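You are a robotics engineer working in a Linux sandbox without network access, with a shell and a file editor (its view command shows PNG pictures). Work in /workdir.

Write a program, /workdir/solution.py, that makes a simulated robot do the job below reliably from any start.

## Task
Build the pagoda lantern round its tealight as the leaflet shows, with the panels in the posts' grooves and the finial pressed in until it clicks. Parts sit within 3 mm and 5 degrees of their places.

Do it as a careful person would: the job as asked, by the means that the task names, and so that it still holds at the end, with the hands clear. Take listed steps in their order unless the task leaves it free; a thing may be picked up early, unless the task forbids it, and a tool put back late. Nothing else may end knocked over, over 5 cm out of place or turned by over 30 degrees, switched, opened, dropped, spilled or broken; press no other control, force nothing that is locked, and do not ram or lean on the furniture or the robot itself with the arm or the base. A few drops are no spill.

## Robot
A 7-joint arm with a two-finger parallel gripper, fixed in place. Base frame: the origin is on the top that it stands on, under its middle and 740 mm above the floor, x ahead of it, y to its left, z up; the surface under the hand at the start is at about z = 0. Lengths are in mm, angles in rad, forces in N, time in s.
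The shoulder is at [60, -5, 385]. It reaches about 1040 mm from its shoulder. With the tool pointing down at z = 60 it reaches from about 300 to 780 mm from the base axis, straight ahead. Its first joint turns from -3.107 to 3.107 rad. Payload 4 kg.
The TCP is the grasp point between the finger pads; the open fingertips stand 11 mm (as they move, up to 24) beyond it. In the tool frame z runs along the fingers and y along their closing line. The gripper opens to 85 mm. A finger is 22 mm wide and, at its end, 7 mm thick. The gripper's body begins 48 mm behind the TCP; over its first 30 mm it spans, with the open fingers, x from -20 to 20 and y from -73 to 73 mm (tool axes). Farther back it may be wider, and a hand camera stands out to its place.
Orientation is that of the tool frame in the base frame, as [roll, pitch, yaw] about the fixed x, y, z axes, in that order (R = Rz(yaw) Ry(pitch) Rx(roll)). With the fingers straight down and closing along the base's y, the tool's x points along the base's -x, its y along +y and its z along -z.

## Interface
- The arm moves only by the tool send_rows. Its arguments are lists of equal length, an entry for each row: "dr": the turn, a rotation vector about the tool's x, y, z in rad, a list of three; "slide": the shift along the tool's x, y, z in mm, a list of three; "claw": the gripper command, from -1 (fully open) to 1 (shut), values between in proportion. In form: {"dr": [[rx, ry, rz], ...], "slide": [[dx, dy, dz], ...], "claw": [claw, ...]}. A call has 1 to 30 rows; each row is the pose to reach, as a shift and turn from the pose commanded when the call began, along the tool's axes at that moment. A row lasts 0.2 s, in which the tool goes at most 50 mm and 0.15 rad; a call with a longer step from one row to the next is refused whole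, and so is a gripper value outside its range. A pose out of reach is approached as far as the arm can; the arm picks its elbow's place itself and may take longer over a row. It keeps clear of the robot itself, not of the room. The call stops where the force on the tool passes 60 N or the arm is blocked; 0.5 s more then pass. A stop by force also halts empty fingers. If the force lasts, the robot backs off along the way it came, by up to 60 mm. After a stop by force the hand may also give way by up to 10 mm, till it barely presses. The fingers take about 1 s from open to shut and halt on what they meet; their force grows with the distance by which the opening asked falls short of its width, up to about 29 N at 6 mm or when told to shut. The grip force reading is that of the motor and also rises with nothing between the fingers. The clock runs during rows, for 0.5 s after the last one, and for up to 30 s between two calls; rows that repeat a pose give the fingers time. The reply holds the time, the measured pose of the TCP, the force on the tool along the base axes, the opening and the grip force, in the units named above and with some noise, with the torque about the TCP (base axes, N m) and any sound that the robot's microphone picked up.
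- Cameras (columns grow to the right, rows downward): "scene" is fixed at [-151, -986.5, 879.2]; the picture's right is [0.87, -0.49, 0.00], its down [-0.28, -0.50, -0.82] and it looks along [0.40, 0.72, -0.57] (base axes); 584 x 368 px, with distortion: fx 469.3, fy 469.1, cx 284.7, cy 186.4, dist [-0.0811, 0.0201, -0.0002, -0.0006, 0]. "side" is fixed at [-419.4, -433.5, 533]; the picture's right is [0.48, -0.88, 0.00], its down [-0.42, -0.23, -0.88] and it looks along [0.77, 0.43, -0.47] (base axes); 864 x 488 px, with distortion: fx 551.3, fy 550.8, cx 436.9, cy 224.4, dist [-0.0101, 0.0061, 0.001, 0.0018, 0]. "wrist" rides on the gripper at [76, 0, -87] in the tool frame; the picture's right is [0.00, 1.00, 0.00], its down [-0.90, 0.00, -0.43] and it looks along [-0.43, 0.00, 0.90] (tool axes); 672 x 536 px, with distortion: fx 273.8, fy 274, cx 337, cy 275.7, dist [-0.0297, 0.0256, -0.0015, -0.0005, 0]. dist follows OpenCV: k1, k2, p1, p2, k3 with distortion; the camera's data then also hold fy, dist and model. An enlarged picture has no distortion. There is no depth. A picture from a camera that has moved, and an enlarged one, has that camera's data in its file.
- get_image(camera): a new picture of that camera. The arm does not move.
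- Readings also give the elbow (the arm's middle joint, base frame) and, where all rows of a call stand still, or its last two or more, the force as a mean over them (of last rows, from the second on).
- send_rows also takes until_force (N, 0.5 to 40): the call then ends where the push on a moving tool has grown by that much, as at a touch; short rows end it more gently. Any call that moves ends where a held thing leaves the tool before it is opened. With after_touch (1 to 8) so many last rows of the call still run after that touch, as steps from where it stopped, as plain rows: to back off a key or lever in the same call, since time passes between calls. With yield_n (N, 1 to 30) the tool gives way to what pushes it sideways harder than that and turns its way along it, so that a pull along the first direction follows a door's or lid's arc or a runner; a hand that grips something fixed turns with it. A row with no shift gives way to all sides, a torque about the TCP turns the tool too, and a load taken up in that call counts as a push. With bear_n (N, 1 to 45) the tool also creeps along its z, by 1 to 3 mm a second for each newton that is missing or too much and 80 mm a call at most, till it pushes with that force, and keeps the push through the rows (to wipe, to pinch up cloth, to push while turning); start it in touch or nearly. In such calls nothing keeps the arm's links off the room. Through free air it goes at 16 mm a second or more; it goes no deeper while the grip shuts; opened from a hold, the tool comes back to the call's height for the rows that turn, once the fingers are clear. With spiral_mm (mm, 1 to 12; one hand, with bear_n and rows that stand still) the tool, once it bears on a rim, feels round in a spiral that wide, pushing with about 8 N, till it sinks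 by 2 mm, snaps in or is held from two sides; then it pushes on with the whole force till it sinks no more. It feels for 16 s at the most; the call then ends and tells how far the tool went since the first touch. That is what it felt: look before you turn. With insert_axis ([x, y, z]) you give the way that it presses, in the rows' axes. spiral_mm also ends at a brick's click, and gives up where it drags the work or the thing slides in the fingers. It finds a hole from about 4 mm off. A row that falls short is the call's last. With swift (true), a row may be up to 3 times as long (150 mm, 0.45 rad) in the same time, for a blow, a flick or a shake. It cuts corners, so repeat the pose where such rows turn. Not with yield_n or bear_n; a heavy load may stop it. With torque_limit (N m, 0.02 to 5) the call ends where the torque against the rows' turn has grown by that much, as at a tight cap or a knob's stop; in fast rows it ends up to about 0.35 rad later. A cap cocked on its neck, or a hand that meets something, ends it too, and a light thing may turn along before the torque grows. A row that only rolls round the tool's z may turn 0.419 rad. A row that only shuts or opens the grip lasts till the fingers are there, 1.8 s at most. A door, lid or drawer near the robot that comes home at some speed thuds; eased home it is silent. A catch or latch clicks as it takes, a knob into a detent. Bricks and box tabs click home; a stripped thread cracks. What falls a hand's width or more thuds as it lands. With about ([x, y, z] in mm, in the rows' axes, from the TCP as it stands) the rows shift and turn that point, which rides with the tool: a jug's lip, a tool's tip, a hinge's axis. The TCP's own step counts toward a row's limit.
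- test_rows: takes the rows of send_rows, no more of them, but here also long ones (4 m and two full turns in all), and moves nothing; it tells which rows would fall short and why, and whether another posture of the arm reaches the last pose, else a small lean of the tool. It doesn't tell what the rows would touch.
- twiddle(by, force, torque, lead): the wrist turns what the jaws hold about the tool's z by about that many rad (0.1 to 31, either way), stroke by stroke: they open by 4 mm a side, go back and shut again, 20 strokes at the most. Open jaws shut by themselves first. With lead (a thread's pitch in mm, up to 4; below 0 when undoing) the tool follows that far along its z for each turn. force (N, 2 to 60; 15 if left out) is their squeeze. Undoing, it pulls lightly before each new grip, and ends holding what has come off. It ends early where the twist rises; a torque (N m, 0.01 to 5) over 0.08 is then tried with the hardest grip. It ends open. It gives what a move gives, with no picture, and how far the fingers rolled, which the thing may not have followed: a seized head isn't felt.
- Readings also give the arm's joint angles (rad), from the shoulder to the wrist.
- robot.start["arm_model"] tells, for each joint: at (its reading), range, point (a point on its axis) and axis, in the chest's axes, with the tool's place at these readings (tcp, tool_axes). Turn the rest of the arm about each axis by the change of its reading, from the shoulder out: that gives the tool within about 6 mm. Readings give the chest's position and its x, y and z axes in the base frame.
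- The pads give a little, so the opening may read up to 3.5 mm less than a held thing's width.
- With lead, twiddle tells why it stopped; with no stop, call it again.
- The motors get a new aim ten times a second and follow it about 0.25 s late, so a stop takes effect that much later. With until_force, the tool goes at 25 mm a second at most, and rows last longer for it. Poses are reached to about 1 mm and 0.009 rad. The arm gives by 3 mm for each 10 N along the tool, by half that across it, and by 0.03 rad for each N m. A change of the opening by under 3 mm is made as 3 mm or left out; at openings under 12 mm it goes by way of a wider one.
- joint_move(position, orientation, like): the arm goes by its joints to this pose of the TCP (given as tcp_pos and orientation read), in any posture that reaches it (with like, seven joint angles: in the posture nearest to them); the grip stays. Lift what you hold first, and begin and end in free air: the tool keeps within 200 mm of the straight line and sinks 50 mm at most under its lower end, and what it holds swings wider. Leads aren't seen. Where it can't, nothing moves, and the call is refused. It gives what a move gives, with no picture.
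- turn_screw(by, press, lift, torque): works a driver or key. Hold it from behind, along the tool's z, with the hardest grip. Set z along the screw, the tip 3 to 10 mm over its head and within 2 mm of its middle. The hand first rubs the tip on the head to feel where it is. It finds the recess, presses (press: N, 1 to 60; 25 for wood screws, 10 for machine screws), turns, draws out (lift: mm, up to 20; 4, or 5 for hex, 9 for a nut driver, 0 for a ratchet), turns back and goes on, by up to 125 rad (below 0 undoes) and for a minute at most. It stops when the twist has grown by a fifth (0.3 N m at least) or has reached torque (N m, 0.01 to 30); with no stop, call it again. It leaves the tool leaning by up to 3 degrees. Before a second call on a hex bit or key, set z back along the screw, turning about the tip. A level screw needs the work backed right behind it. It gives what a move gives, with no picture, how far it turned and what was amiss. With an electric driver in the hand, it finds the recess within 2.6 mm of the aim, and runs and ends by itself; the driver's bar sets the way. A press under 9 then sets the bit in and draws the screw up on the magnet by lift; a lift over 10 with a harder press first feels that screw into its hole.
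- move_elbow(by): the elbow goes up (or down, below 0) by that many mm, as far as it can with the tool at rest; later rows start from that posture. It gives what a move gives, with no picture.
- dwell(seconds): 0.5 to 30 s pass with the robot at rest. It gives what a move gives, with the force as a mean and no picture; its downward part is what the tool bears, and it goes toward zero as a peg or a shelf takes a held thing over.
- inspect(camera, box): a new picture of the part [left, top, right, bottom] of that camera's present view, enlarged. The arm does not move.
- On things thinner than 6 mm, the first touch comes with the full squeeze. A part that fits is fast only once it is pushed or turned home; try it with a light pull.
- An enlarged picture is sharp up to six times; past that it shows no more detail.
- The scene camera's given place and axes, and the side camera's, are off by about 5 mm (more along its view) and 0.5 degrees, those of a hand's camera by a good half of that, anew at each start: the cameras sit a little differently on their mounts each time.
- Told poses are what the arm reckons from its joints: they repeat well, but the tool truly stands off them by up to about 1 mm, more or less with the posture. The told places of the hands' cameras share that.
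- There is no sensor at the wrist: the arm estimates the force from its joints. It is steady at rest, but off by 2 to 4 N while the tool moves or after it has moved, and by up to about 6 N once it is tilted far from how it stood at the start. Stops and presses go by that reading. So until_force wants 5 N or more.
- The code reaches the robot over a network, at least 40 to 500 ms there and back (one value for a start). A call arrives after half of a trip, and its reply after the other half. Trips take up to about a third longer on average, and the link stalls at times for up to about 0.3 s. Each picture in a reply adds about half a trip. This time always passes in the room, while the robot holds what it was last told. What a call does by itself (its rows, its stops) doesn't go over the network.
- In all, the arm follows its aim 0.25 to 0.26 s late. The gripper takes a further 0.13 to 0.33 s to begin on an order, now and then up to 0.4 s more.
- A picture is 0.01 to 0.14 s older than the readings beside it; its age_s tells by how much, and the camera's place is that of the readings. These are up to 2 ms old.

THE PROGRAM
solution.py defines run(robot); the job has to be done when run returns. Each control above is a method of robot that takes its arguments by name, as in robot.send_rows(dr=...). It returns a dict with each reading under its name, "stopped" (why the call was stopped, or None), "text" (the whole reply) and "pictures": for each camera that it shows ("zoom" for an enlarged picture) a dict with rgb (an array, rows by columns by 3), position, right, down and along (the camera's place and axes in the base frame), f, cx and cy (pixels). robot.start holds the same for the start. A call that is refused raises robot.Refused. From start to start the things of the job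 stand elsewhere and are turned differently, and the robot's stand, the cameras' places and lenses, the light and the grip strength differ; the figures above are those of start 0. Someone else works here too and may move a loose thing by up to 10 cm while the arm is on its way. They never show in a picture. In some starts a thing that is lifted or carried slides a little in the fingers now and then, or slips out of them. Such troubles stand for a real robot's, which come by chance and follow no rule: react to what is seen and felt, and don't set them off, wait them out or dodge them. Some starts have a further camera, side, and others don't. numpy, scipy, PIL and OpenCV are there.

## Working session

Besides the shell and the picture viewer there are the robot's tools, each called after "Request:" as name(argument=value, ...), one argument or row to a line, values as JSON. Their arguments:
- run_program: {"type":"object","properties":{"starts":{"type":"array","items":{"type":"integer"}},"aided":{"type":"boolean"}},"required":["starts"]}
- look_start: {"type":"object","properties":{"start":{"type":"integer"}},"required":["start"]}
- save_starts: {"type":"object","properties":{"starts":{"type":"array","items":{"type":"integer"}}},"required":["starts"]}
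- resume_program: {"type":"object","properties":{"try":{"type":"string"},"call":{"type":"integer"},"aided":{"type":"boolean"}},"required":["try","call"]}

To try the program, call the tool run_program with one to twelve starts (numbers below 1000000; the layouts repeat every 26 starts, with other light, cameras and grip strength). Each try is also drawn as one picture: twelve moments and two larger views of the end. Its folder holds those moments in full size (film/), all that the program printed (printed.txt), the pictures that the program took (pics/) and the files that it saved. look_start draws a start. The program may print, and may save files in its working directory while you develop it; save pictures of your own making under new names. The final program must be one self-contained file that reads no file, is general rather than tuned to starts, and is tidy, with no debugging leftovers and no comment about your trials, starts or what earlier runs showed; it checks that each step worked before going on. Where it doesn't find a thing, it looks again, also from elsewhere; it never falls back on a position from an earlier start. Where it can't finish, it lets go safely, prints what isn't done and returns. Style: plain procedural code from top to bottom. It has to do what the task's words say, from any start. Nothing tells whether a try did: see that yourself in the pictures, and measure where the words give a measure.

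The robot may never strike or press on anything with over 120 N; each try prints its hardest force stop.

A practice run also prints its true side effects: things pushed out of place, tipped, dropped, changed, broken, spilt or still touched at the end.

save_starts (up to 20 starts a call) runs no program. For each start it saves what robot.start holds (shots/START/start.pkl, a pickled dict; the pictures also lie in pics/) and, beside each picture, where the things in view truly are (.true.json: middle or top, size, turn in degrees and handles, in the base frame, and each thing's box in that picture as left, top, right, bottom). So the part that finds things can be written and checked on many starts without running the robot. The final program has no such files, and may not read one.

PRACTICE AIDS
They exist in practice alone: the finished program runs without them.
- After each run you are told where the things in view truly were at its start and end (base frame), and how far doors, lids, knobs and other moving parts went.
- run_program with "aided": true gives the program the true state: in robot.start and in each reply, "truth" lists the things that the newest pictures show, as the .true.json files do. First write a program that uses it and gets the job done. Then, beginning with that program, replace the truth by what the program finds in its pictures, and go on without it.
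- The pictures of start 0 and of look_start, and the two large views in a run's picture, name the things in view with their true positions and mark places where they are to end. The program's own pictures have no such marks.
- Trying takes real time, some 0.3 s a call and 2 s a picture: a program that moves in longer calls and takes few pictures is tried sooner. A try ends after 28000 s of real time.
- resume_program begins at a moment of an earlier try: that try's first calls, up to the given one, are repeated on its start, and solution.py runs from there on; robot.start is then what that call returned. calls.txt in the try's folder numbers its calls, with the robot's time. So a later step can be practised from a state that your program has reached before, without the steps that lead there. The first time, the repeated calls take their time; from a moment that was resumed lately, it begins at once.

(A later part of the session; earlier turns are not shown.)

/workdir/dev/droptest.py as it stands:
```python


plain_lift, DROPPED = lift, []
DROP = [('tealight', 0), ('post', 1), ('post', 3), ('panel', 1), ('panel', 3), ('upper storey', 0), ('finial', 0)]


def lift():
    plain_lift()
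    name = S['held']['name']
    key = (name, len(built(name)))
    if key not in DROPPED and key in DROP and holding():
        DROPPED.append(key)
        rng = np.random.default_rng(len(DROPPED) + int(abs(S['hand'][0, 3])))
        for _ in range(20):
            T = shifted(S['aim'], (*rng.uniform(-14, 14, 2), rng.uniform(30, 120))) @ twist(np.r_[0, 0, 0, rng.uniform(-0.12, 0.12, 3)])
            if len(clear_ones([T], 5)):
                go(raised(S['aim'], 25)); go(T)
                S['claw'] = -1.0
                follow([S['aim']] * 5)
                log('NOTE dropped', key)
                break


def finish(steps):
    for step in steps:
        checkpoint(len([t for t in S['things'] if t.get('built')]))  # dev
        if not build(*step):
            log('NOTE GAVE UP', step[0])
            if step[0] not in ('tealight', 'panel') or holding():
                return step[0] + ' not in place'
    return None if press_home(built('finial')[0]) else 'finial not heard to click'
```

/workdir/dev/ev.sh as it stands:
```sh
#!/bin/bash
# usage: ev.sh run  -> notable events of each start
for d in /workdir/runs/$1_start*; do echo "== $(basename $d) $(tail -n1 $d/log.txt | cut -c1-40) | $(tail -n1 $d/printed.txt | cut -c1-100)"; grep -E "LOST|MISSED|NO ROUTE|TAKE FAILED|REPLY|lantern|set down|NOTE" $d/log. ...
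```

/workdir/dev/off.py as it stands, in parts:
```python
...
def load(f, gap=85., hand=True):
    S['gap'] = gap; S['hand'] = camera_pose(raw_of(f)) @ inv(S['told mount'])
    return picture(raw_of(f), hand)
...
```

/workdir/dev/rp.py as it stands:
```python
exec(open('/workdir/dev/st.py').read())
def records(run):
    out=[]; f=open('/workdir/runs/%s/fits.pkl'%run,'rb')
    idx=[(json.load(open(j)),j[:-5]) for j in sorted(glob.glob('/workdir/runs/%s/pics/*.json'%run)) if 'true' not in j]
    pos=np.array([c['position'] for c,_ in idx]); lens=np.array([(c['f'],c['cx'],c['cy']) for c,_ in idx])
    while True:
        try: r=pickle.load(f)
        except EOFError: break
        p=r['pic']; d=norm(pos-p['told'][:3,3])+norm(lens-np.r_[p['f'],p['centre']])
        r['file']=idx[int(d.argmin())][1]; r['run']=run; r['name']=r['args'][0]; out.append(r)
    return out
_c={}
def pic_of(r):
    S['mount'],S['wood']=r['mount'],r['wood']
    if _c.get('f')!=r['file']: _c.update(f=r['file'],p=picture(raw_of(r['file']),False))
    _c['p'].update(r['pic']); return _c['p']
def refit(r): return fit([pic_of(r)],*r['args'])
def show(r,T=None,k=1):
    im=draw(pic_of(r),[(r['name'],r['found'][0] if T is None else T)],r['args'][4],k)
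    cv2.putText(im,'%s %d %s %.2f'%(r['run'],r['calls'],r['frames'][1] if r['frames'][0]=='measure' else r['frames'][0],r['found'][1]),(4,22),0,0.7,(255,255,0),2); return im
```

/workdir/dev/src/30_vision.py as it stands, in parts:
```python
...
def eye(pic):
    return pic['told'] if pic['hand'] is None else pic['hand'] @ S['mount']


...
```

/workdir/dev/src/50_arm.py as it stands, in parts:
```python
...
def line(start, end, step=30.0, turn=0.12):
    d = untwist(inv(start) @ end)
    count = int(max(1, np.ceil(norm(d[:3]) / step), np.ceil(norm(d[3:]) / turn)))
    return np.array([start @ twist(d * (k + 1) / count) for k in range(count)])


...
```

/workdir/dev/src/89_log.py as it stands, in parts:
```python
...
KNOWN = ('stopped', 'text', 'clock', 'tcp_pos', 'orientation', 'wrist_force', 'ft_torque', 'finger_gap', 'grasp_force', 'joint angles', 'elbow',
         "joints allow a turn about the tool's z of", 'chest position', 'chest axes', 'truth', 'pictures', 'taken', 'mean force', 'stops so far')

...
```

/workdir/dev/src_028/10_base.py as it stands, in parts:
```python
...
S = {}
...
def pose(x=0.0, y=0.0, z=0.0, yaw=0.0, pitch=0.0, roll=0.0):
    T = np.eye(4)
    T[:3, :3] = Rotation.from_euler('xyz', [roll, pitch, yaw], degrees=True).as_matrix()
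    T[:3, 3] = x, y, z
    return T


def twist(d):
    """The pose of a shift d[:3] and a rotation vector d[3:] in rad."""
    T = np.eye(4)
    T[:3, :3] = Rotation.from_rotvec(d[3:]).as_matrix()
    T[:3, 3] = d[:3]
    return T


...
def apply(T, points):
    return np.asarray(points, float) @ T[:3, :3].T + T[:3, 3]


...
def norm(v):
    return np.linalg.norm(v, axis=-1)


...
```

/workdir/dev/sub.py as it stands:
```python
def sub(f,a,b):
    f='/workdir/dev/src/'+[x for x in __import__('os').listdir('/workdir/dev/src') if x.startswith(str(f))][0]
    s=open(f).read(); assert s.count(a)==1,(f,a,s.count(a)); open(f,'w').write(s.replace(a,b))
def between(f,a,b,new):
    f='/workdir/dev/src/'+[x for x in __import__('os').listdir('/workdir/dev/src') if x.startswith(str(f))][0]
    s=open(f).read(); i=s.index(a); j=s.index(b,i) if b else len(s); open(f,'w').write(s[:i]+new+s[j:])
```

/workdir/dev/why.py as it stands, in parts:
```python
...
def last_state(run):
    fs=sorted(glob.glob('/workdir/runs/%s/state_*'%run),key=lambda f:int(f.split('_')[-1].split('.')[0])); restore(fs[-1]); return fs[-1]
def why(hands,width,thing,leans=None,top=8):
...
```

```bash
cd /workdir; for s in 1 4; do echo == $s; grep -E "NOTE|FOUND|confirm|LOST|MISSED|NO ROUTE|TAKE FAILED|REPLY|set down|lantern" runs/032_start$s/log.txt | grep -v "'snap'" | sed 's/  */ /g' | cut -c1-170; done
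```

```text
== 1
[29 63 5] REPLY send_rows stopped in row 13: the arm was blocked (arm near the robot's body); the commanded pose is now the measured one {}
[47 96 7] REPLY send_rows stopped in row 14: the arm was blocked (forearm on the robot's body); the commanded pose is now the measured one {'the forearm leant on somethin
[48 100 7] REPLY send_rows None {'hardest press of base, trunk or arm so far': '54 N'}
[49 101 7] REPLY send_rows None {'hardest press of base, trunk or arm so far': '54 N'}
[51 103 7] REPLY send_rows None {'hardest press of base, trunk or arm so far': '54 N'}
[52 107 7] REPLY send_rows None {'hardest press of base, trunk or arm so far': '54 N'}
[53 109 7] REPLY send_rows None {'hardest press of base, trunk or arm so far': '54 N'}
[55 111 7] REPLY send_rows None {'hardest press of base, trunk or arm so far': '54 N'}
[56 113 7] REPLY send_rows None {'hardest press of base, trunk or arm so far': '54 N'}
[57 116 7] REPLY send_rows None {'hardest press of base, trunk or arm so far': '54 N'}
[59 120 8] REPLY send_rows None {'hardest press of base, trunk or arm so far': '54 N'}
[60 125 8] REPLY send_rows None {'hardest press of base, trunk or arm so far': '54 N'}
[62 127 10] REPLY send_rows None {'hardest press of base, trunk or arm so far': '54 N'}
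[63 136 10] REPLY send_rows None {'hardest press of base, trunk or arm so far': '54 N'}
[64 140 10] REPLY send_rows None {'hardest press of base, trunk or arm so far': '54 N'}
[67 142 13] REPLY send_rows None {'hardest press of base, trunk or arm so far': '54 N'}
[70 150 13] REPLY send_rows None {'hardest press of base, trunk or arm so far': '54 N'}
[73 152 16] REPLY send_rows None {'hardest press of base, trunk or arm so far': '54 N'}
[74 162 16] REPLY send_rows None {'hardest press of base, trunk or arm so far': '54 N'}
[78 167 17] REPLY send_rows None {'hardest press of base, trunk or arm so far': '54 N'}
[79 175 17] REPLY send_rows None {'hardest press of base, trunk or arm so far': '54 N'}
[84 181 18] REPLY send_rows None {'hardest press of base, trunk or arm so far': '54 N'}
[85 189 18] REPLY send_rows None {'hardest press of base, trunk or arm so far': '54 N'}
[93 194 24] REPLY send_rows None {'hardest press of base, trunk or arm so far': '54 N'}
[94 202 24] REPLY send_rows None {'hardest press of base, trunk or arm so far': '54 N'}
[99 208 30] REPLY send_rows None {'hardest press of base, trunk or arm so far': '54 N'}
[102 216 31] REPLY send_rows None {'hardest press of base, trunk or arm so far': '54 N'}
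[103 220 31] REPLY send_rows None {'hardest press of base, trunk or arm so far': '54 N'}
[104 222 31] REPLY send_rows None {'hardest press of base, trunk or arm so far': '54 N'}
[107 229 32] REPLY send_rows None {'hardest press of base, trunk or arm so far': '54 N'}
[108 230 32] REPLY send_rows None {'hardest press of base, trunk or arm so far': '54 N'}
[109 234 32] REPLY send_rows None {'hardest press of base, trunk or arm so far': '54 N'}
[110 235 32] REPLY send_rows None {'hardest press of base, trunk or arm so far': '54 N'}
[111 237 32] REPLY send_rows None {'hardest press of base, trunk or arm so far': '54 N'}
[112 239 32] REPLY send_rows None {'hardest press of base, trunk or arm so far': '54 N'}
[113 240 32] REPLY send_rows None {'hardest press of base, trunk or arm so far': '54 N'}
[114 242 32] REPLY send_rows None {'heard': 'thud', 'hardest press of base, trunk or arm so far': '54 N'}
[114 245 32] NOTE dropped ('tealight', 0)
[114 245 32] LOST tealight [ 309.9 -82.2 139.4 -175.97 25.2 -18.72] true ([241.0, -34.0, 17.0], -85.0, 0, [0.0, 33.0])
[115 245 32] REPLY send_rows None {'hardest press of base, trunk or arm so far': '54 N'}
[116 246 32] REPLY send_rows None {'hardest press of base, trunk or arm so far': '54 N'}
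[118 248 32] REPLY send_rows None {'hardest press of base, trunk or arm so far': '54 N'}
[120 253 32] REPLY send_rows None {'hardest press of base, trunk or arm so far': '54 N'}
[123 261 32] REPLY send_rows None {'hardest press of base, trunk or arm so far': '54 N'}
[124 266 32] REPLY send_rows None {'hardest press of base, trunk or arm so far': '54 N'}
[128 271 33] REPLY send_rows None {'hardest press of base, trunk or arm so far': '54 N'}
[129 277 33] REPLY send_rows None {'hardest press of base, trunk or arm so far': '54 N'}
[132 281 34] confirm tealight [241.3 -34.32 0.32 -0.05 -0.11 0. ] 0.73
[133 281 34] REPLY send_rows None {'hardest press of base, trunk or arm so far': '54 N'}
[134 284 34] REPLY send_rows None {'hardest press of base, trunk or arm so far': '54 N'}
[135 286 34] REPLY send_rows None {'hardest press of base, trunk or arm so far': '54 N'}
[137 290 34] REPLY send_rows None {'hardest press of base, trunk or arm so far': '54 N'}
[138 292 34] REPLY send_rows None {'hardest press of base, trunk or arm so far': '54 N'}
[139 295 34] REPLY send_rows None {'hardest press of base, trunk or arm so far': '54 N'}
[140 297 34] REPLY send_rows None {'hardest press of base, trunk or arm so far': '54 N'}
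[141 298 34] REPLY send_rows None {'hardest press of base, trunk or arm so far': '54 N'}
[142 300 34] REPLY send_rows None {'hardest press of base, trunk or arm so far': '54 N'}
[143 305 34] REPLY send_rows None {'hardest press of base, trunk or arm so far': '54 N'}
[145 307 36] REPLY send_rows None {'hardest press of base, trunk or arm so far': '54 N'}
[146 310 36] REPLY send_rows None {'hardest press of base, trunk or arm so far': '54 N'}
[147 312 36] REPLY send_rows stopped in row 17: the force on the tool changed by as much as was asked; the commanded pose now lies on the row's line, as far along as the 
[148 316 36] REPLY send_rows None {'hardest press of base, trunk or arm so far': '54 N'}
[149 318 36] REPLY send_rows None {'hardest press of base, trunk or arm so far': '54 N'}
[151 320 37] REPLY send_rows None {'hardest press of base, trunk or arm so far': '54 N'}
[152 324 37] REPLY send_rows None {'hardest press of base, trunk or arm so far': '54 N'}
[154 328 37] REPLY send_rows None {'hardest press of base, trunk or arm so far': '54 N'}
[155 330 37] REPLY send_rows None {'hardest press of base, trunk or arm so far': '54 N'}
[156 333 37] REPLY send_rows None {'hardest press of base, trunk or arm so far': '54 N'}
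[157 335 37] REPLY send_rows None {'hardest press of base, trunk or arm so far': '54 N'}
[158 336 37] REPLY send_rows None {'hardest press of base, trunk or arm so far': '54 N'}
[159 339 37] REPLY send_rows None {'hardest press of base, trunk or arm so far': '54 N'}
[160 343 37] REPLY send_rows None {'hardest press of base, trunk or arm so far': '54 N'}
[162 345 38] REPLY send_rows None {'hardest press of base, trunk or arm so far': '54 N'}
[163 347 38] REPLY send_rows None {'hardest press of base, trunk or arm so far': '54 N'}
[164 350 38] REPLY send_rows stopped in row 20: the force on the tool changed by as much as was asked; the commanded pose now lies on the row's line, as far along as the 
[165 354 38] REPLY send_rows None {'hardest press of base, trunk or arm so far': '54 N'}
[166 356 38] REPLY send_rows None {'hardest press of base, trunk or arm so far': '54 N'}
[168 358 39] REPLY send_rows None {'hardest press of base, trunk or arm so far': '54 N'}
[169 361 39] REPLY send_rows None {'hardest press of base, trunk or arm so far': '54 N'}
[170 364 39] REPLY send_rows None {'hardest press of base, trunk or arm so far': '54 N'}
[171 366 39] REPLY send_rows None {'hardest press of base, trunk or arm so far': '54 N'}
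[173 368 40] REPLY send_rows None {'hardest press of base, trunk or arm so far': '54 N'}
[174 370 40] REPLY send_rows None {'hardest press of base, trunk or arm so far': '54 N'}
[175 373 40] REPLY send_rows None {'hardest press of base, trunk or arm so far': '54 N'}
[176 375 40] REPLY send_rows None {'hardest press of base, trunk or arm so far': '54 N'}
[177 376 40] REPLY send_rows None {'hardest press of base, trunk or arm so far': '54 N'}
[178 379 40] REPLY send_rows None {'hardest press of base, trunk or arm so far': '54 N'}
[179 380 40] REPLY send_rows None {'hardest press of base, trunk or arm so far': '54 N'}
[180 382 40] REPLY send_rows None {'heard': 'thud', 'hardest press of base, trunk or arm so far': '54 N'}
[180 385 40] NOTE dropped ('post', 1)
[180 385 40] LOST post [ 297.4 391.8 224.2 -174.58 6.96 -2.04] true ([295.0, 443.0, 66.0], -90.0, 0, [8.0, 124.0])
[181 385 40] REPLY send_rows None {'hardest press of base, trunk or arm so far': '54 N'}
[182 386 40] REPLY send_rows None {'hardest press of base, trunk or arm so far': '54 N'}
[183 388 40] REPLY send_rows None {'hardest press of base, trunk or arm so far': '54 N'}
[184 390 40] REPLY send_rows None {'hardest press of base, trunk or arm so far': '54 N'}
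[186 392 40] REPLY send_rows None {'hardest press of base, trunk or arm so far': '54 N'}
[187 395 40] REPLY send_rows None {'hardest press of base, trunk or arm so far': '54 N'}
[190 400 40] REPLY send_rows None {'hardest press of base, trunk or arm so far': '54 N'}
[193 409 40] REPLY send_rows None {'hardest press of base, trunk or arm so far': '54 N'}
[195 416 40] REPLY send_rows None {'hardest press of base, trunk or arm so far': '54 N'}
[198 418 43] REPLY send_rows None {'hardest press of base, trunk or arm so far': '54 N'}
[199 424 43] REPLY send_rows None {'hardest press of base, trunk or arm so far': '54 N'}
[203 428 44] REPLY send_rows None {'hardest press of base, trunk or arm so far': '54 N'}
[208 433 45] REPLY send_rows None {'hardest press of base, trunk or arm so far': '54 N'}
[211 438 46] REPLY send_rows None {'hardest press of base, trunk or arm so far': '54 N'}
[214 442 49] confirm post [295.7 495.73 7.37 -0.05 0.04 -0.17] 0.87
[214 442 49] confirm post [295.61 441.82 7.65 -0.03 0.02 -0.59] 0.88
[214 442 78] FOUND post [ 259.34 328.57 7.1 -36.25 -89.82 -133.85] 89.86 0.83 [316.47 338.55 7.24] true ([316.0, 339.0, 8.0], 100.0, 90, [0.0, 16.0])
[215 442 79] REPLY send_rows None {'hardest press of base, trunk or arm so far': '54 N'}
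[216 476 79] REPLY send_rows None {'hardest press of base, trunk or arm so far': '54 N'}
[218 479 79] REPLY send_rows None {'hardest press of base, trunk or arm so far': '54 N'}
[220 482 79] REPLY send_rows None {'hardest press of base, trunk or arm so far': '54 N'}
[221 483 79] REPLY send_rows None {'hardest press of base, trunk or arm so far': '54 N'}
[222 486 79] REPLY send_rows None {'hardest press of base, trunk or arm so far': '54 N'}
[223 489 79] REPLY send_rows None {'hardest press of base, trunk or arm so far': '54 N'}
[224 490 79] REPLY send_rows None {'hardest press of base, trunk or arm so far': '54 N'}
[225 493 79] REPLY send_rows None {'hardest press of base, trunk or arm so far': '54 N'}
[228 498 79] REPLY send_rows None {'hardest press of base, trunk or arm so far': '54 N'}
[230 500 80] REPLY send_rows None {'hardest press of base, trunk or arm so far': '54 N'}
[231 502 80] REPLY send_rows None {'hardest press of base, trunk or arm so far': '54 N'}
[232 504 80] REPLY send_rows stopped in row 20: the force on the tool changed by as much as was asked; the commanded pose now lies on the row's line, as far along as the 
[233 509 80] REPLY send_rows None {'hardest press of base, trunk or arm so far': '54 N'}
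[234 511 80] REPLY send_rows None {'hardest press of base, trunk or arm so far': '54 N'}
[236 513 81] REPLY send_rows None {'hardest press of base, trunk or arm so far': '54 N'}
[237 515 81] REPLY send_rows None {'hardest press of base, trunk or arm so far': '54 N'}
[238 519 81] REPLY send_rows None {'hardest press of base, trunk or arm so far': '54 N'}
[240 520 81] REPLY send_rows None {'hardest press of base, trunk or arm so far': '54 N'}
[241 522 81] REPLY send_rows None {'hardest press of base, trunk or arm so far': '54 N'}
[242 525 81] REPLY send_rows None {'hardest press of base, trunk or arm so far': '54 N'}
[243 527 81] REPLY send_rows None {'hardest press of base, trunk or arm so far': '54 N'}
[244 528 81] REPLY send_rows None {'hardest press of base, trunk or arm so far': '54 N'}
[245 531 81] REPLY send_rows None {'hardest press of base, trunk or arm so far': '54 N'}
[248 537 81] REPLY send_rows None {'hardest press of base, trunk or arm so far': '54 N'}
[250 539 82] REPLY send_rows None {'hardest press of base, trunk or arm so far': '54 N'}
[251 542 82] REPLY send_rows None {'hardest press of base, trunk or arm so far': '54 N'}
[252 544 82] REPLY send_rows stopped in row 19: the force on the tool changed by as much as was asked; the commanded pose now lies on the row's line, as far along as the 
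[253 548 82] REPLY send_rows None {'hardest press of base, trunk or arm so far': '54 N'}
[254 550 82] REPLY send_rows None {'hardest press of base, trunk or arm so far': '54 N'}
[256 552 83] REPLY send_rows None {'hardest press of base, trunk or arm so far': '54 N'}
[258 557 83] REPLY send_rows None {'hardest press of base, trunk or arm so far': '54 N'}
[261 566 86] REPLY send_rows None {'hardest press of base, trunk or arm so far': '54 N'}
[262 570 86] REPLY send_rows None {'hardest press of base, trunk or arm so far': '54 N'}
[263 572 86] REPLY send_rows None {'hardest press of base, trunk or arm so far': '54 N'}
[265 576 86] REPLY send_rows None {'hardest press of base, trunk or arm so far': '54 N'}
[266 577 86] REPLY send_rows None {'hardest press of base, trunk or arm so far': '54 N'}
[267 580 86] REPLY send_rows None {'hardest press of base, trunk or arm so far': '54 N'}
[268 582 86] REPLY send_rows None {'hardest press of base, trunk or arm so far': '54 N'}
[269 583 86] REPLY send_rows None {'hardest press of base, trunk or arm so far': '54 N'}
[270 585 86] REPLY send_rows None {'hardest press of base, trunk or arm so far': '54 N'}
[271 586 86] REPLY send_rows None {'hardest press of base, trunk or arm so far': '54 N'}
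[272 588 86] REPLY send_rows None {'hardest press of base, trunk or arm so far': '54 N'}
[272 592 86] NOTE dropped ('post', 3)
[272 592 86] LOST post [ 349. 351.9 75.3 175.66 -2.95 -172.58] true ([312.0, 345.0, 8.0], 88.0, 90, [0.0, 16.0])
[273 592 86] REPLY send_rows None {'hardest press of base, trunk or arm so far': '54 N'}
[274 593 86] REPLY send_rows None {'hardest press of base, trunk or arm so far': '54 N'}
[275 596 86] REPLY send_rows None {'hardest press of base, trunk or arm so far': '54 N'}
[277 598 87] REPLY send_rows None {'hardest press of base, trunk or arm so far': '54 N'}
[278 602 87] REPLY send_rows None {'hardest press of base, trunk or arm so far': '54 N'}
[280 604 87] REPLY send_rows None {'hardest press of base, trunk or arm so far': '54 N'}
[281 607 87] REPLY send_rows None {'hardest press of base, trunk or arm so far': '54 N'}
[283 611 87] REPLY send_rows None {'hardest press of base, trunk or arm so far': '54 N'}
[284 613 87] REPLY send_rows None {'hardest press of base, trunk or arm so far': '54 N'}
[287 620 88] REPLY send_rows None {'hardest press of base, trunk or arm so far': '54 N'}
[288 626 88] REPLY send_rows None {'hardest press of base, trunk or arm so far': '54 N'}
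[294 632 90] REPLY send_rows None {'hardest press of base, trunk or arm so far': '54 N'}
< truncated lines 167-303 >
...([281.0, 542.0, 28.0], -126.0, 91, [25.0, 32.0])
[475 1047 162] REPLY send_rows None {'hardest press of base, trunk or arm so far': '54 N'}
[476 1049 162] REPLY send_rows None {'hardest press of base, trunk or arm so far': '54 N'}
[477 1052 162] REPLY send_rows None {'hardest press of base, trunk or arm so far': '54 N'}
[478 1054 162] REPLY send_rows None {'hardest press of base, trunk or arm so far': '54 N'}
[480 1056 162] REPLY send_rows None {'hardest press of base, trunk or arm so far': '54 N'}
[482 1061 162] REPLY send_rows None {'hardest press of base, trunk or arm so far': '54 N'}
[484 1063 162] REPLY send_rows None {'hardest press of base, trunk or arm so far': '54 N'}
[485 1067 162] REPLY send_rows None {'hardest press of base, trunk or arm so far': '54 N'}
[486 1070 162] REPLY send_rows None {'hardest press of base, trunk or arm so far': '54 N'}
[488 1072 162] REPLY send_rows None {'hardest press of base, trunk or arm so far': '54 N'}
[489 1075 162] REPLY send_rows None {'hardest press of base, trunk or arm so far': '54 N'}
[490 1077 162] REPLY send_rows None {'hardest press of base, trunk or arm so far': '54 N'}
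[492 1081 162] REPLY send_rows None {'hardest press of base, trunk or arm so far': '54 N'}
[494 1082 165] REPLY send_rows None {'hardest press of base, trunk or arm so far': '54 N'}
[495 1088 165] REPLY send_rows None {'hardest press of base, trunk or arm so far': '54 N'}
[496 1091 165] REPLY send_rows None {'hardest press of base, trunk or arm so far': '54 N'}
[498 1094 166] confirm panel [477.56 729.84 8.5 -0.27 0.07 98.31] 0.16
[499 1094 166] REPLY send_rows None {'hardest press of base, trunk or arm so far': '54 N'}
[501 1097 166] REPLY send_rows None {'hardest press of base, trunk or arm so far': '54 N'}
[502 1100 166] REPLY send_rows None {'hardest press of base, trunk or arm so far': '54 N'}
[503 1102 166] REPLY send_rows None {'hardest press of base, trunk or arm so far': '54 N'}
[505 1106 166] REPLY send_rows None {'hardest press of base, trunk or arm so far': '54 N'}
[507 1110 166] NOTE GAVE UP panel
[508 1110 166] REPLY send_rows None {'hardest press of base, trunk or arm so far': '54 N'}
[509 1113 166] REPLY send_rows None {'hardest press of base, trunk or arm so far': '54 N'}
[510 1115 166] REPLY send_rows None {'hardest press of base, trunk or arm so far': '54 N'}
[511 1120 166] REPLY send_rows None {'hardest press of base, trunk or arm so far': '54 N'}
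[514 1124 167] REPLY send_rows None {'hardest press of base, trunk or arm so far': '54 N'}
[515 1126 167] REPLY send_rows None {'hardest press of base, trunk or arm so far': '54 N'}
[516 1129 167] REPLY send_rows None {'hardest press of base, trunk or arm so far': '54 N'}
[517 1131 167] REPLY send_rows None {'hardest press of base, trunk or arm so far': '54 N'}
[518 1132 167] REPLY send_rows None {'hardest press of base, trunk or arm so far': '54 N'}
[519 1134 167] REPLY send_rows None {'hardest press of base, trunk or arm so far': '54 N'}
[520 1141 167] REPLY send_rows None {'hardest press of base, trunk or arm so far': '54 N'}
[522 1143 167] REPLY send_rows None {'hardest press of base, trunk or arm so far': '54 N'}
[524 1145 168] REPLY send_rows None {'hardest press of base, trunk or arm so far': '54 N'}
[525 1149 168] REPLY send_rows None {'hardest press of base, trunk or arm so far': '54 N'}
[526 1151 168] REPLY send_rows None {'hardest press of base, trunk or arm so far': '54 N'}
[527 1156 168] REPLY send_rows None {'hardest press of base, trunk or arm so far': '54 N'}
[528 1158 168] REPLY send_rows None {'hardest press of base, trunk or arm so far': '54 N'}
[530 1160 168] REPLY send_rows None {'hardest press of base, trunk or arm so far': '54 N'}
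[531 1162 169] REPLY send_rows None {'hardest press of base, trunk or arm so far': '54 N'}
[534 1170 169] REPLY send_rows None {'hardest press of base, trunk or arm so far': '54 N'}
[536 1172 169] REPLY send_rows None {'hardest press of base, trunk or arm so far': '54 N'}
[537 1174 169] REPLY send_rows None {'hardest press of base, trunk or arm so far': '54 N'}
[538 1177 169] REPLY send_rows None {'hardest press of base, trunk or arm so far': '54 N'}
[539 1179 169] REPLY send_rows None {'hardest press of base, trunk or arm so far': '54 N'}
[540 1180 169] REPLY send_rows None {'hardest press of base, trunk or arm so far': '54 N'}
[541 1182 169] REPLY send_rows None {'hardest press of base, trunk or arm so far': '54 N'}
[542 1184 169] REPLY send_rows None {'hardest press of base, trunk or arm so far': '54 N'}
[543 1186 169] REPLY send_rows None {'heard': 'thud', 'hardest press of base, trunk or arm so far': '54 N'}
[543 1189 169] NOTE dropped ('upper storey', 0)
[543 1189 169] LOST upper storey [255.3 -88.8 178.6 171.14 22.54 -61.46] true ([177.0, -126.0, 21.0], -49.0, 90, [0.0, 42.0])
[544 1189 169] REPLY send_rows None {'hardest press of base, trunk or arm so far': '54 N'}
[545 1190 169] REPLY send_rows None {'hardest press of base, trunk or arm so far': '54 N'}
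[546 1192 169] REPLY send_rows None {'hardest press of base, trunk or arm so far': '54 N'}
[548 1194 169] REPLY send_rows None {'hardest press of base, trunk or arm so far': '54 N'}
[550 1197 169] REPLY send_rows None {'hardest press of base, trunk or arm so far': '54 N'}
[552 1200 169] REPLY send_rows None {'hardest press of base, trunk or arm so far': '54 N'}
[553 1202 169] REPLY send_rows None {'hardest press of base, trunk or arm so far': '54 N'}
[556 1206 171] REPLY send_rows None {'hardest press of base, trunk or arm so far': '54 N'}
[559 1214 172] REPLY send_rows None {'hardest press of base, trunk or arm so far': '54 N'}
[562 1221 174] REPLY send_rows None {'hardest press of base, trunk or arm so far': '54 N'}
[566 1225 176] REPLY send_rows None {'hardest press of base, trunk or arm so far': '54 N'}
[567 1234 176] REPLY send_rows None {'hardest press of base, trunk or arm so far': '54 N'}
[570 1239 188] FOUND upper storey [ 196. -109.5 20.75 60.48 -89.11 -19.64] 89.56 0.74 [ 177.09 -125.85 20.94] true ([177.0, -126.0, 21.0], -49.0, 90, [0.0, 42.0])
[571 1239 188] REPLY send_rows None {'hardest press of base, trunk or arm so far': '54 N'}
[572 1253 188] REPLY send_rows None {'hardest press of base, trunk or arm so far': '54 N'}
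[573 1255 188] REPLY send_rows None {'hardest press of base, trunk or arm so far': '54 N'}
[576 1262 188] REPLY send_rows None {'hardest press of base, trunk or arm so far': '54 N'}
[577 1264 188] REPLY send_rows None {'hardest press of base, trunk or arm so far': '54 N'}
[578 1268 188] REPLY send_rows None {'hardest press of base, trunk or arm so far': '54 N'}
[579 1270 188] REPLY send_rows None {'hardest press of base, trunk or arm so far': '54 N'}
[580 1271 188] REPLY send_rows None {'hardest press of base, trunk or arm so far': '54 N'}
[581 1273 188] REPLY send_rows None {'hardest press of base, trunk or arm so far': '54 N'}
[582 1280 188] REPLY send_rows None {'hardest press of base, trunk or arm so far': '54 N'}
[585 1287 189] REPLY send_rows None {'hardest press of base, trunk or arm so far': '54 N'}
[586 1289 189] REPLY send_rows None {'hardest press of base, trunk or arm so far': '54 N'}
[587 1292 189] REPLY send_rows stopped in row 16: the force on the tool changed by as much as was asked; the commanded pose now lies on the row's line, as far along as th
[588 1295 189] REPLY send_rows None {'hardest press of base, trunk or arm so far': '54 N'}
[589 1297 189] REPLY send_rows None {'hardest press of base, trunk or arm so far': '54 N'}
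[591 1300 190] REPLY send_rows None {'hardest press of base, trunk or arm so far': '54 N'}
[592 1302 190] REPLY send_rows None {'hardest press of base, trunk or arm so far': '54 N'}
[593 1304 190] REPLY send_rows None {'hardest press of base, trunk or arm so far': '54 N'}
[594 1309 190] REPLY send_rows None {'hardest press of base, trunk or arm so far': '54 N'}
[595 1314 190] REPLY send_rows None {'hardest press of base, trunk or arm so far': '54 N'}
[598 1318 190] REPLY send_rows None {'hardest press of base, trunk or arm so far': '54 N'}
[599 1320 190] REPLY send_rows None {'hardest press of base, trunk or arm so far': '54 N'}
[600 1322 190] REPLY send_rows None {'hardest press of base, trunk or arm so far': '54 N'}
[601 1324 190] REPLY send_rows None {'hardest press of base, trunk or arm so far': '54 N'}
[602 1326 190] REPLY send_rows None {'hardest press of base, trunk or arm so far': '54 N'}
[603 1328 190] REPLY send_rows None {'hardest press of base, trunk or arm so far': '54 N'}
[604 1334 190] REPLY send_rows None {'hardest press of base, trunk or arm so far': '54 N'}
[608 1340 191] REPLY send_rows None {'hardest press of base, trunk or arm so far': '54 N'}
[609 1343 191] REPLY send_rows None {'hardest press of base, trunk or arm so far': '54 N'}
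[610 1346 191] REPLY send_rows stopped in row 17: the force on the tool changed by as much as was asked; the commanded pose now lies on the row's line, as far along as th
[611 1350 191] REPLY send_rows None {'hardest press of base, trunk or arm so far': '54 N'}
[612 1352 191] REPLY send_rows None {'hardest press of base, trunk or arm so far': '54 N'}
[614 1354 191] REPLY send_rows None {'hardest press of base, trunk or arm so far': '54 N'}
[617 1358 191] REPLY send_rows None {'hardest press of base, trunk or arm so far': '54 N'}
[620 1364 193] REPLY send_rows None {'hardest press of base, trunk or arm so far': '54 N'}
[621 1367 193] REPLY send_rows None {'hardest press of base, trunk or arm so far': '54 N'}
[622 1369 193] REPLY send_rows None {'hardest press of base, trunk or arm so far': '54 N'}
[624 1374 193] REPLY send_rows None {'hardest press of base, trunk or arm so far': '54 N'}
[625 1376 193] REPLY send_rows None {'hardest press of base, trunk or arm so far': '54 N'}
[626 1379 193] REPLY send_rows None {'hardest press of base, trunk or arm so far': '54 N'}
[627 1381 193] REPLY send_rows None {'hardest press of base, trunk or arm so far': '54 N'}
[628 1382 193] REPLY send_rows None {'hardest press of base, trunk or arm so far': '54 N'}
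[629 1384 193] REPLY send_rows None {'hardest press of base, trunk or arm so far': '54 N'}
[630 1386 193] REPLY send_rows None {'hardest press of base, trunk or arm so far': '54 N'}
[631 1387 193] REPLY send_rows None {'hardest press of base, trunk or arm so far': '54 N'}
[631 1390 193] NOTE dropped ('finial', 0)
[631 1390 193] LOST finial [261.2 35.2 118.1 179.15 32.85 11.5 ] true ([348.0, 62.0, 10.0], 168.0, 106, [-9.0, 29.0])
[632 1390 193] REPLY send_rows None {'hardest press of base, trunk or arm so far': '54 N'}
[633 1392 193] REPLY send_rows None {'hardest press of base, trunk or arm so far': '54 N'}
[635 1394 193] REPLY send_rows None {'hardest press of base, trunk or arm so far': '54 N'}
[637 1397 193] REPLY send_rows None {'hardest press of base, trunk or arm so far': '54 N'}
[639 1400 194] REPLY send_rows None {'hardest press of base, trunk or arm so far': '54 N'}
[640 1402 194] REPLY send_rows None {'hardest press of base, trunk or arm so far': '54 N'}
[642 1405 197] confirm finial [ 326.22 53.14 16.77 -179.99 74.45 -158.55] 0.77
[643 1405 197] REPLY send_rows None {'hardest press of base, trunk or arm so far': '54 N'}
[644 1411 197] REPLY send_rows None {'hardest press of base, trunk or arm so far': '54 N'}
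[645 1414 197] REPLY send_rows None {'hardest press of base, trunk or arm so far': '54 N'}
[647 1417 197] REPLY send_rows None {'hardest press of base, trunk or arm so far': '54 N'}
[648 1418 197] REPLY send_rows None {'hardest press of base, trunk or arm so far': '54 N'}
[649 1422 197] REPLY send_rows None {'hardest press of base, trunk or arm so far': '54 N'}
[650 1424 197] REPLY send_rows None {'hardest press of base, trunk or arm so far': '54 N'}
[651 1425 197] REPLY send_rows None {'hardest press of base, trunk or arm so far': '54 N'}
[652 1427 198] REPLY send_rows None {'hardest press of base, trunk or arm so far': '54 N'}
[653 1434 198] REPLY send_rows None {'hardest press of base, trunk or arm so far': '54 N'}
[654 1435 198] REPLY send_rows None {'hardest press of base, trunk or arm so far': '54 N'}
[656 1438 199] REPLY send_rows None {'hardest press of base, trunk or arm so far': '54 N'}
[657 1440 199] REPLY send_rows None {'hardest press of base, trunk or arm so far': '54 N'}
[658 1442 199] REPLY send_rows stopped in row 16: the force on the tool changed by as much as was asked; the commanded pose now lies on the row's line, as far along as th
[659 1446 199] REPLY send_rows None {'hardest press of base, trunk or arm so far': '54 N'}
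[660 1448 199] REPLY send_rows None {'hardest press of base, trunk or arm so far': '54 N'}
[662 1451 199] REPLY send_rows None {'hardest press of base, trunk or arm so far': '54 N'}
[663 1453 199] REPLY send_rows None {'hardest press of base, trunk or arm so far': '54 N'}
[664 1457 199] REPLY send_rows None {'hardest press of base, trunk or arm so far': '54 N'}
[665 1460 199] REPLY send_rows None {'hardest press of base, trunk or arm so far': '54 N'}
[667 1462 199] REPLY send_rows None {'hardest press of base, trunk or arm so far': '54 N'}
[668 1465 199] REPLY send_rows stopped in row 10: the force on the tool changed by as much as was asked; the commanded pose now lies on the row's line, as far along as th
[669 1467 199] REPLY send_rows None {'hardest press of base, trunk or arm so far': '54 N'}
[671 1471 199] REPLY send_rows None {'hardest press of base, trunk or arm so far': '54 N'}
[672 1474 199] REPLY send_rows None {'hardest press of base, trunk or arm so far': '54 N'}
[673 1476 199] REPLY send_rows None {'hardest press of base, trunk or arm so far': '54 N'}
== 4
[103 233 32] REPLY send_rows None {'heard': 'thud'}
[103 236 32] NOTE dropped ('tealight', 0)
[103 236 32] LOST tealight [509.9 81.1 125. 177.24 18.96 -6.3 ] true ([518.0, 97.0, 13.0], -22.0, 138, [-14.0, 40.0])
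[136 313 45] FOUND tealight [ 518.18 97.74 11.52 -13.19 38.76 -140.34] 40.61 0.62 [515.43 92.94 19.17] true ([518.0, 97.0, 13.0], -22.0, 138, [-14.0, 40.0])
[152 357 47] MISSED tealight 15.81 
[158 369 48] MISSED tealight 4.75 
[164 380 48] MISSED tealight 5.78 
[170 392 49] MISSED tealight 5.85 
[176 403 50] MISSED tealight 5.94 
[182 415 50] MISSED tealight 5.75 
[188 426 51] MISSED tealight 5.94 
[194 437 51] MISSED tealight 5.73 
[200 449 52] MISSED tealight 4.68 
[206 460 52] MISSED tealight 5.85 
[461 1067 140] NOTE GAVE UP tealight
[496 1152 143] REPLY send_rows None {'heard': 'thud'}
[496 1156 143] NOTE dropped ('post', 1)
[496 1156 143] LOST post [347.6 540. 255.9 175.11 3.41 173.56] true ([345.0, 489.0, 66.0], -90.0, 0, [8.0, 124.0])
[537 1235 151] confirm post [345.46 650.4 7.49 -0. 0.01 -0.4 ] 0.86
[537 1235 151] confirm post [349.98 488.06 7.93 -0.18 -2.31 -0.92] 0.78
[537 1235 175] FOUND post [379.23 433.64 7.15 -82.46 87.66 7.76] 89.69 0.68 [379. 491.64 7.46] true ([379.0, 492.0, 8.0], -178.0, 90, [0.0, 16.0])
[588 1381 184] NOTE GAVE UP post
```

```bash
cd /workdir
python3 - <<'E'
exec(open('dev/sub.py').read())
sub(89,"'mean force', 'stops so far')","'mean force', 'stops so far',\n         'hardest press of base, trunk or arm so far')")
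E
sed -i "s/grep -v \"'heard': 'snap'\"/grep -vE \"'heard': 'snap'|None \\\\{'hardest press|as much as was asked\"/" dev/ev.sh; cat dev/ev.sh | tail -1 | cut -c1-300
awk '$1>=24 && $1<=52' runs/032_start1/joints.txt | sed 's/  */ /g' | cut -c1-110; grep -vE "REPLY" runs/032_start1/log.txt | head -20 | sed 's/  */ /g'| cut -c1-110; grep -m1 "leant" runs/032_start1/log.txt | cut -c120-400
```

```text
for d in /workdir/runs/$1_start*; do echo "== $(basename $d) $(tail -n1 $d/log.txt | cut -c1-40) | $(tail -n1 $d/printed.txt | cut -c1-100)"; grep -E "LOST|MISSED|NO ROUTE|TAKE FAILED|REPLY|lantern|set down|NOTE" $d/log.txt | grep -vE "'heard': 'snap'|None \{'hardest press|as much as was asked" | se
25 send_rows [ 444. -460. 381.] [-0.58 0.47 0.47 1.44 -0.3 0.91 0.23] 85.3 0.1
27 send_rows [ 444. -460. 381.] [-0.7 0.76 0.45 0.86 -0.3 1.58 0.16] 85.3 0.1
28 send_rows [362. 237. 282.] [ 1.23 0.45 0.47 1.82 0.12 1.06 -1.58] 85.3 0.1
29 send_rows [178. 286. 236.] [ 1.63 0.44 0.13 2.05 0.37 0.95 -2.44] 85.3 0.2
30 send_rows [212. 301. 297.] [ 1.07 0.21 -0.03 2.01 0.01 0.92 -1.31] 85.3 0.1
31 send_rows [222. 275. 296.] [ 0.97 0.17 -0.08 2.06 0.02 0.91 -0.87] 85.3 0.1
32 send_rows [191. 223. 233.] [ 1.43 0.13 0.12 2.48 0.5 0.48 -1.56] 85.3 0.1
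35 send_rows [209. 252. 233.] [ 0.96 0.25 -0.1 2.24 0.05 0.66 -0.89] 85.3 0.1
36 send_rows [205. 254. 220.] [ 0.85 0.29 -0.24 2.26 0.12 0.61 -0.39] 85.3 0.1
37 send_rows [199. 256. 203.] [ 0.72 0.36 -0.44 2.28 0.3 0.55 0.25] 85.3 0.2
38 send_rows [181. 228. 194.] [ 0.18 0.4 -0.8 2.47 0.27 0.3 0.92] 85.3 0.0
39 move_elbow [181. 228. 194.] [ 0.78 0.28 -0.05 2.49 -0.6 0.36 1.84] 85.3 0.0
41 send_rows [196. 256. 194.] [ 1.36 0.35 0.36 2.32 -0.27 0.5 1.33] 85.3 0.1
42 move_elbow [196. 256. 194.] [ 1.36 0.35 0.36 2.32 -0.27 0.5 1.33] 85.3 0.0
43 move_elbow [196. 256. 194.] [ 1.36 0.35 0.36 2.32 -0.27 0.5 1.33] 85.3 0.0
44 send_rows [224. 239. 176.] [ 1.11 0.4 0.18 2.33 -0.17 0.42 1.8 ] 85.3 0.1
45 send_rows [237. 214. 132.] [ 0.31 0.83 -0.24 2. -0.28 0.87 2.7 ] 85.3 0.2
47 send_rows [118. 268. 197.] [ 1.49 0.33 -0.08 2.35 0.43 0.52 1.04] 85.3 0.0
48 send_rows [120. 268. 193.] [ 1.5 0.35 -0.06 2.34 0.41 0.52 0.98] 85.3 0.0
49 send_rows [128. 268. 178.] [1.5 0.42 0.02 2.3 0.28 0.54 0.73] 85.3 0.0
51 send_rows [191. 307. 206.] [ 1.23 0.38 0.09 2.17 -0.06 0.6 0.54] 85.3 0.0
52 send_rows [225. 297. 206.] [ 1.26 0.39 0.27 2.15 -0.18 0.62 0.2 ] 85.3 0.0
[5 10 1] survey [ 50. 340. 380. 11. 19. 150.]
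[9 17 2] survey [-50. 340. 380. 11. 19. 150.]
[14 28 2] survey [-75. 471. 379. 0. -22. -0.]
[16 34 2] survey [ -0. 470. 380. -0. -22. -0.]
[18 38 2] survey [ 60. 470. 380. -0. -22. -0.]
[20 41 2] survey [ 50. 600. 379. -0. -22. 0.]
[22 44 3] survey [ 20. 550. 380. -0. -22. 0.]
[24 48 3] survey [-20. 550. 379. 0. -22. 0.]
[26 52 3] survey [-50. 600. 381. -0. -22. 0.]
[34 74 6] examine plinth [182.5 222.5 0. ] -> [183.3 222.39 -1.64 -0.17 0.05 -3.63] 1.0
[40 86 6] calibration view [184.15 224.48 -1.84 -0.14 -0.32 -3.63] 0.96
[46 96 6] calibration view [182.04 225.16 -1.71 -0.05 -0.17 -3.63] 1.0
[50 103 7] calibration view [183.97 224.32 -1.64 -0.01 -0.4 -3.56] 0.9
[54 111 7] calibration view [183.7 222.87 -1.78 -0.47 -0.25 -3.51] 0.97
[58 120 8] calibration view [181.72 223.48 -1.84 -0.06 0.26 -3.49] 0.99
[61 127 8] calibration view [182.22 222.61 -1.46 0.05 0.36 -3.65] 1.0
[61 127 8] mount [-0.61 1.73 -1.37] [ 0.24 -0.11 -0.27] plinth [182.91 223.79 -0.31 -0.07 -0.06 -3.38] misfit 
[66 142 11] examine large roof [ 345. -305. 0.] -> [ 345.69 -306.08 -0.33 0.02 -0.07 1.88] 1.0
[72 152 13] examine small roof [ 62.5 -262.5 60. ] -> [ 73.34 -261.5 1.15 -0.1 -0.07 59.05] 1.0
[76 167 16] examine panel [215. 535. 90.] -> [216.14 534.92 6.41 0.04 -0.03 89.85] 1.0
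ow the measured one {'the forearm leant on something, up to 56 N': '', 'hardest press of base, trunk or arm so far': '54 N'}
```

```bash
cd /workdir && ls runs/032_start1 | grep -v state | tr '\n' ' '; sed -n '45,47p' runs/032_start1/calls.txt | cut -c1-300; python3 - <<'E'
import pickle,glob,numpy as np
s=pickle.load(open(glob.glob('shots/*/start.pkl')[0],'rb'))
m=s['arm_model']; 
for k,v in m.items(): print(k,np.round(v,3).tolist() if not isinstance(v,str) else v)
E
for d in runs/02[3-9]* runs/03*; do grep -H -c "robot's body" $d/log.txt; done | grep -v ":0" | head
```

```text
calls.txt film film.png fits.pkl joints.txt log.txt pics printed.txt solution.py 45 95.5 s send_rows
46 95.6 s inspect
47 99.8 s send_rows
at [-0.699, 0.757, -1.258, 1.592, 0.736, 1.341, 2.486]
range [[-3.054, 3.054], [-2.199, 2.199], [-3.054, 3.054], [0.035, 2.531], [-3.054, 3.054], [-2.042, 2.042], [-3.054, 3.054]]
point [[60.0, 0.0, -128.3], [56.5, -4.1, 0.0], [163.0, -101.9, 153.0], [271.4, -190.6, 310.1], [430.3, -62.5, 267.1], [512.0, 0.5, 243.1], [512.1, 0.6, 75.7]]
axis [[0.0, 0.0, 1.0], [0.644, 0.765, 0.0], [-0.526, 0.442, -0.727], [-0.332, 0.681, 0.653], [-0.772, -0.593, 0.226], [-0.609, 0.793, -0.001], [-0.001, -0.0, 1.0]]
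runs/024_start1/log.txt:1
runs/032_start1/log.txt:2Traceback (most recent call last):
  File "<stdin>", line 4, in <module>
    return _wrapfunc(a, 'round', decimals=decimals, out=out)
    return _wrapit(obj, method, *args, **kwds)
    result = getattr(arr, method)(*args, **kwds)
numpy._core._exceptions._UFuncOutputCastingError: Cannot cast ufunc 'multiply' output from dtype('float64') to dtype('bool') with casting rule 'same_kind'
grep: runs/025_start1/log.txt: No such file or directory
```

```bash
cd /workdir && cat > dev/t21.py <<'E'
exec(open('/workdir/dev/why.py').read())
import re
def chain(angles):
    model,T,axes,points=S['model'],np.eye(4),[],[]
    for axis,point,now,then in zip(model['axis'],model['point'],angles,model['at']):
        point=np.array(point)+(0,0,385); axes.append(T[:3,:3]@axis); points.append(apply(T,point))
        T=T@pose(*point)@twist(np.r_[0,0,0,np.array(axis)*(now-then)])@pose(*-point)
    H=pose(*(np.array(model['tcp'])+(0,0,385))); H[:3,:3]=np.array(model['tool_axes']).T
    return T@H,np.array(axes),np.array(points)
def sim(q,hands,W,k=0):
    q=np.array(q)
    for H in hands:
      for _ in range(2):
        T,ax,pt=chain(q); J=np.vstack([np.cross(ax,T[:3,3]-pt).T/1000,ax.T])
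        e=np.r_[(H[:3,3]-T[:3,3])/1000,Rotation.from_matrix(H[:3,:3]@T[:3,:3].T).as_rotvec()]
        q=q+W*(np.linalg.pinv(J*W)@e)
    return q
data=[]
for run in ('032_start1','032_start4','032_start7','030_start20'):
    last_state(run); rows=[]
    for l in open('runs/%s/joints.txt'%run):
        m=re.match(r'(\d+) (\w+) \[(.*?)\] \[(.*?)\]',l); rows.append((int(m[1]),m[2],np.array(m[3].split(),float),np.array(m[4].split(),float)))
    for a,b in zip(rows,rows[1:]):
        if b[1]=='send_rows' and norm(a[2]-b[2])<110 and 0.4<np.abs(a[3]-b[3]).max()<1.6: data.append((S['model'],a,b,run))
print(len(data)); data=data[:60]
for W in (np.ones(7),):
    err=[]
    for S['model'],a,b,run in data:
        q=sim(a[3],line(chain(a[3])[0],chain(b[3])[0],15,0.1),W); err.append((q[2]-b[3][2],b[3][2]-a[3][2],a[3][2],b[3][6]))
    err=np.array(err); print(W,np.abs(err[:,0]).mean(),np.abs(err[:,1]).mean()); print(err[::3].round(2).T)
E
python3 dev/t21.py
```

```text
225
[1. 1. 1. 1. 1. 1. 1.] 0.03421582820866061 0.23483333333333337
[[ 0.01  0.01  0.01 -0.11  0.21 -0.03  0.04  0.01 -0.05 -0.01 -0.    0.01  0.    0.01 -0.01  0.01  0.02  0.    0.01 -0.01]
 [-0.22 -0.05 -0.14  0.41 -0.4   0.2  -0.27 -0.2  -0.63 -0.3   0.07  0.23 -0.47 -0.06  0.11  0.31  0.27 -0.15 -0.19 -0.27]
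 [ 0.03 -0.03 -0.1  -0.05  0.45  0.16 -0.4   0.18 -0.18  0.08 -0.42  0.25  0.26 -0.34 -0.14 -0.45  0.05 -0.13  0.01 -0.18]
 [ 2.72 -0.87 -0.39  1.33 -0.05  2.08  2.38 -0.37  1.16 -0.86  0.18  0.76  0.86  1.3   0.47  0.63 -0.89 -0.2   0.01 -0.14]]
```

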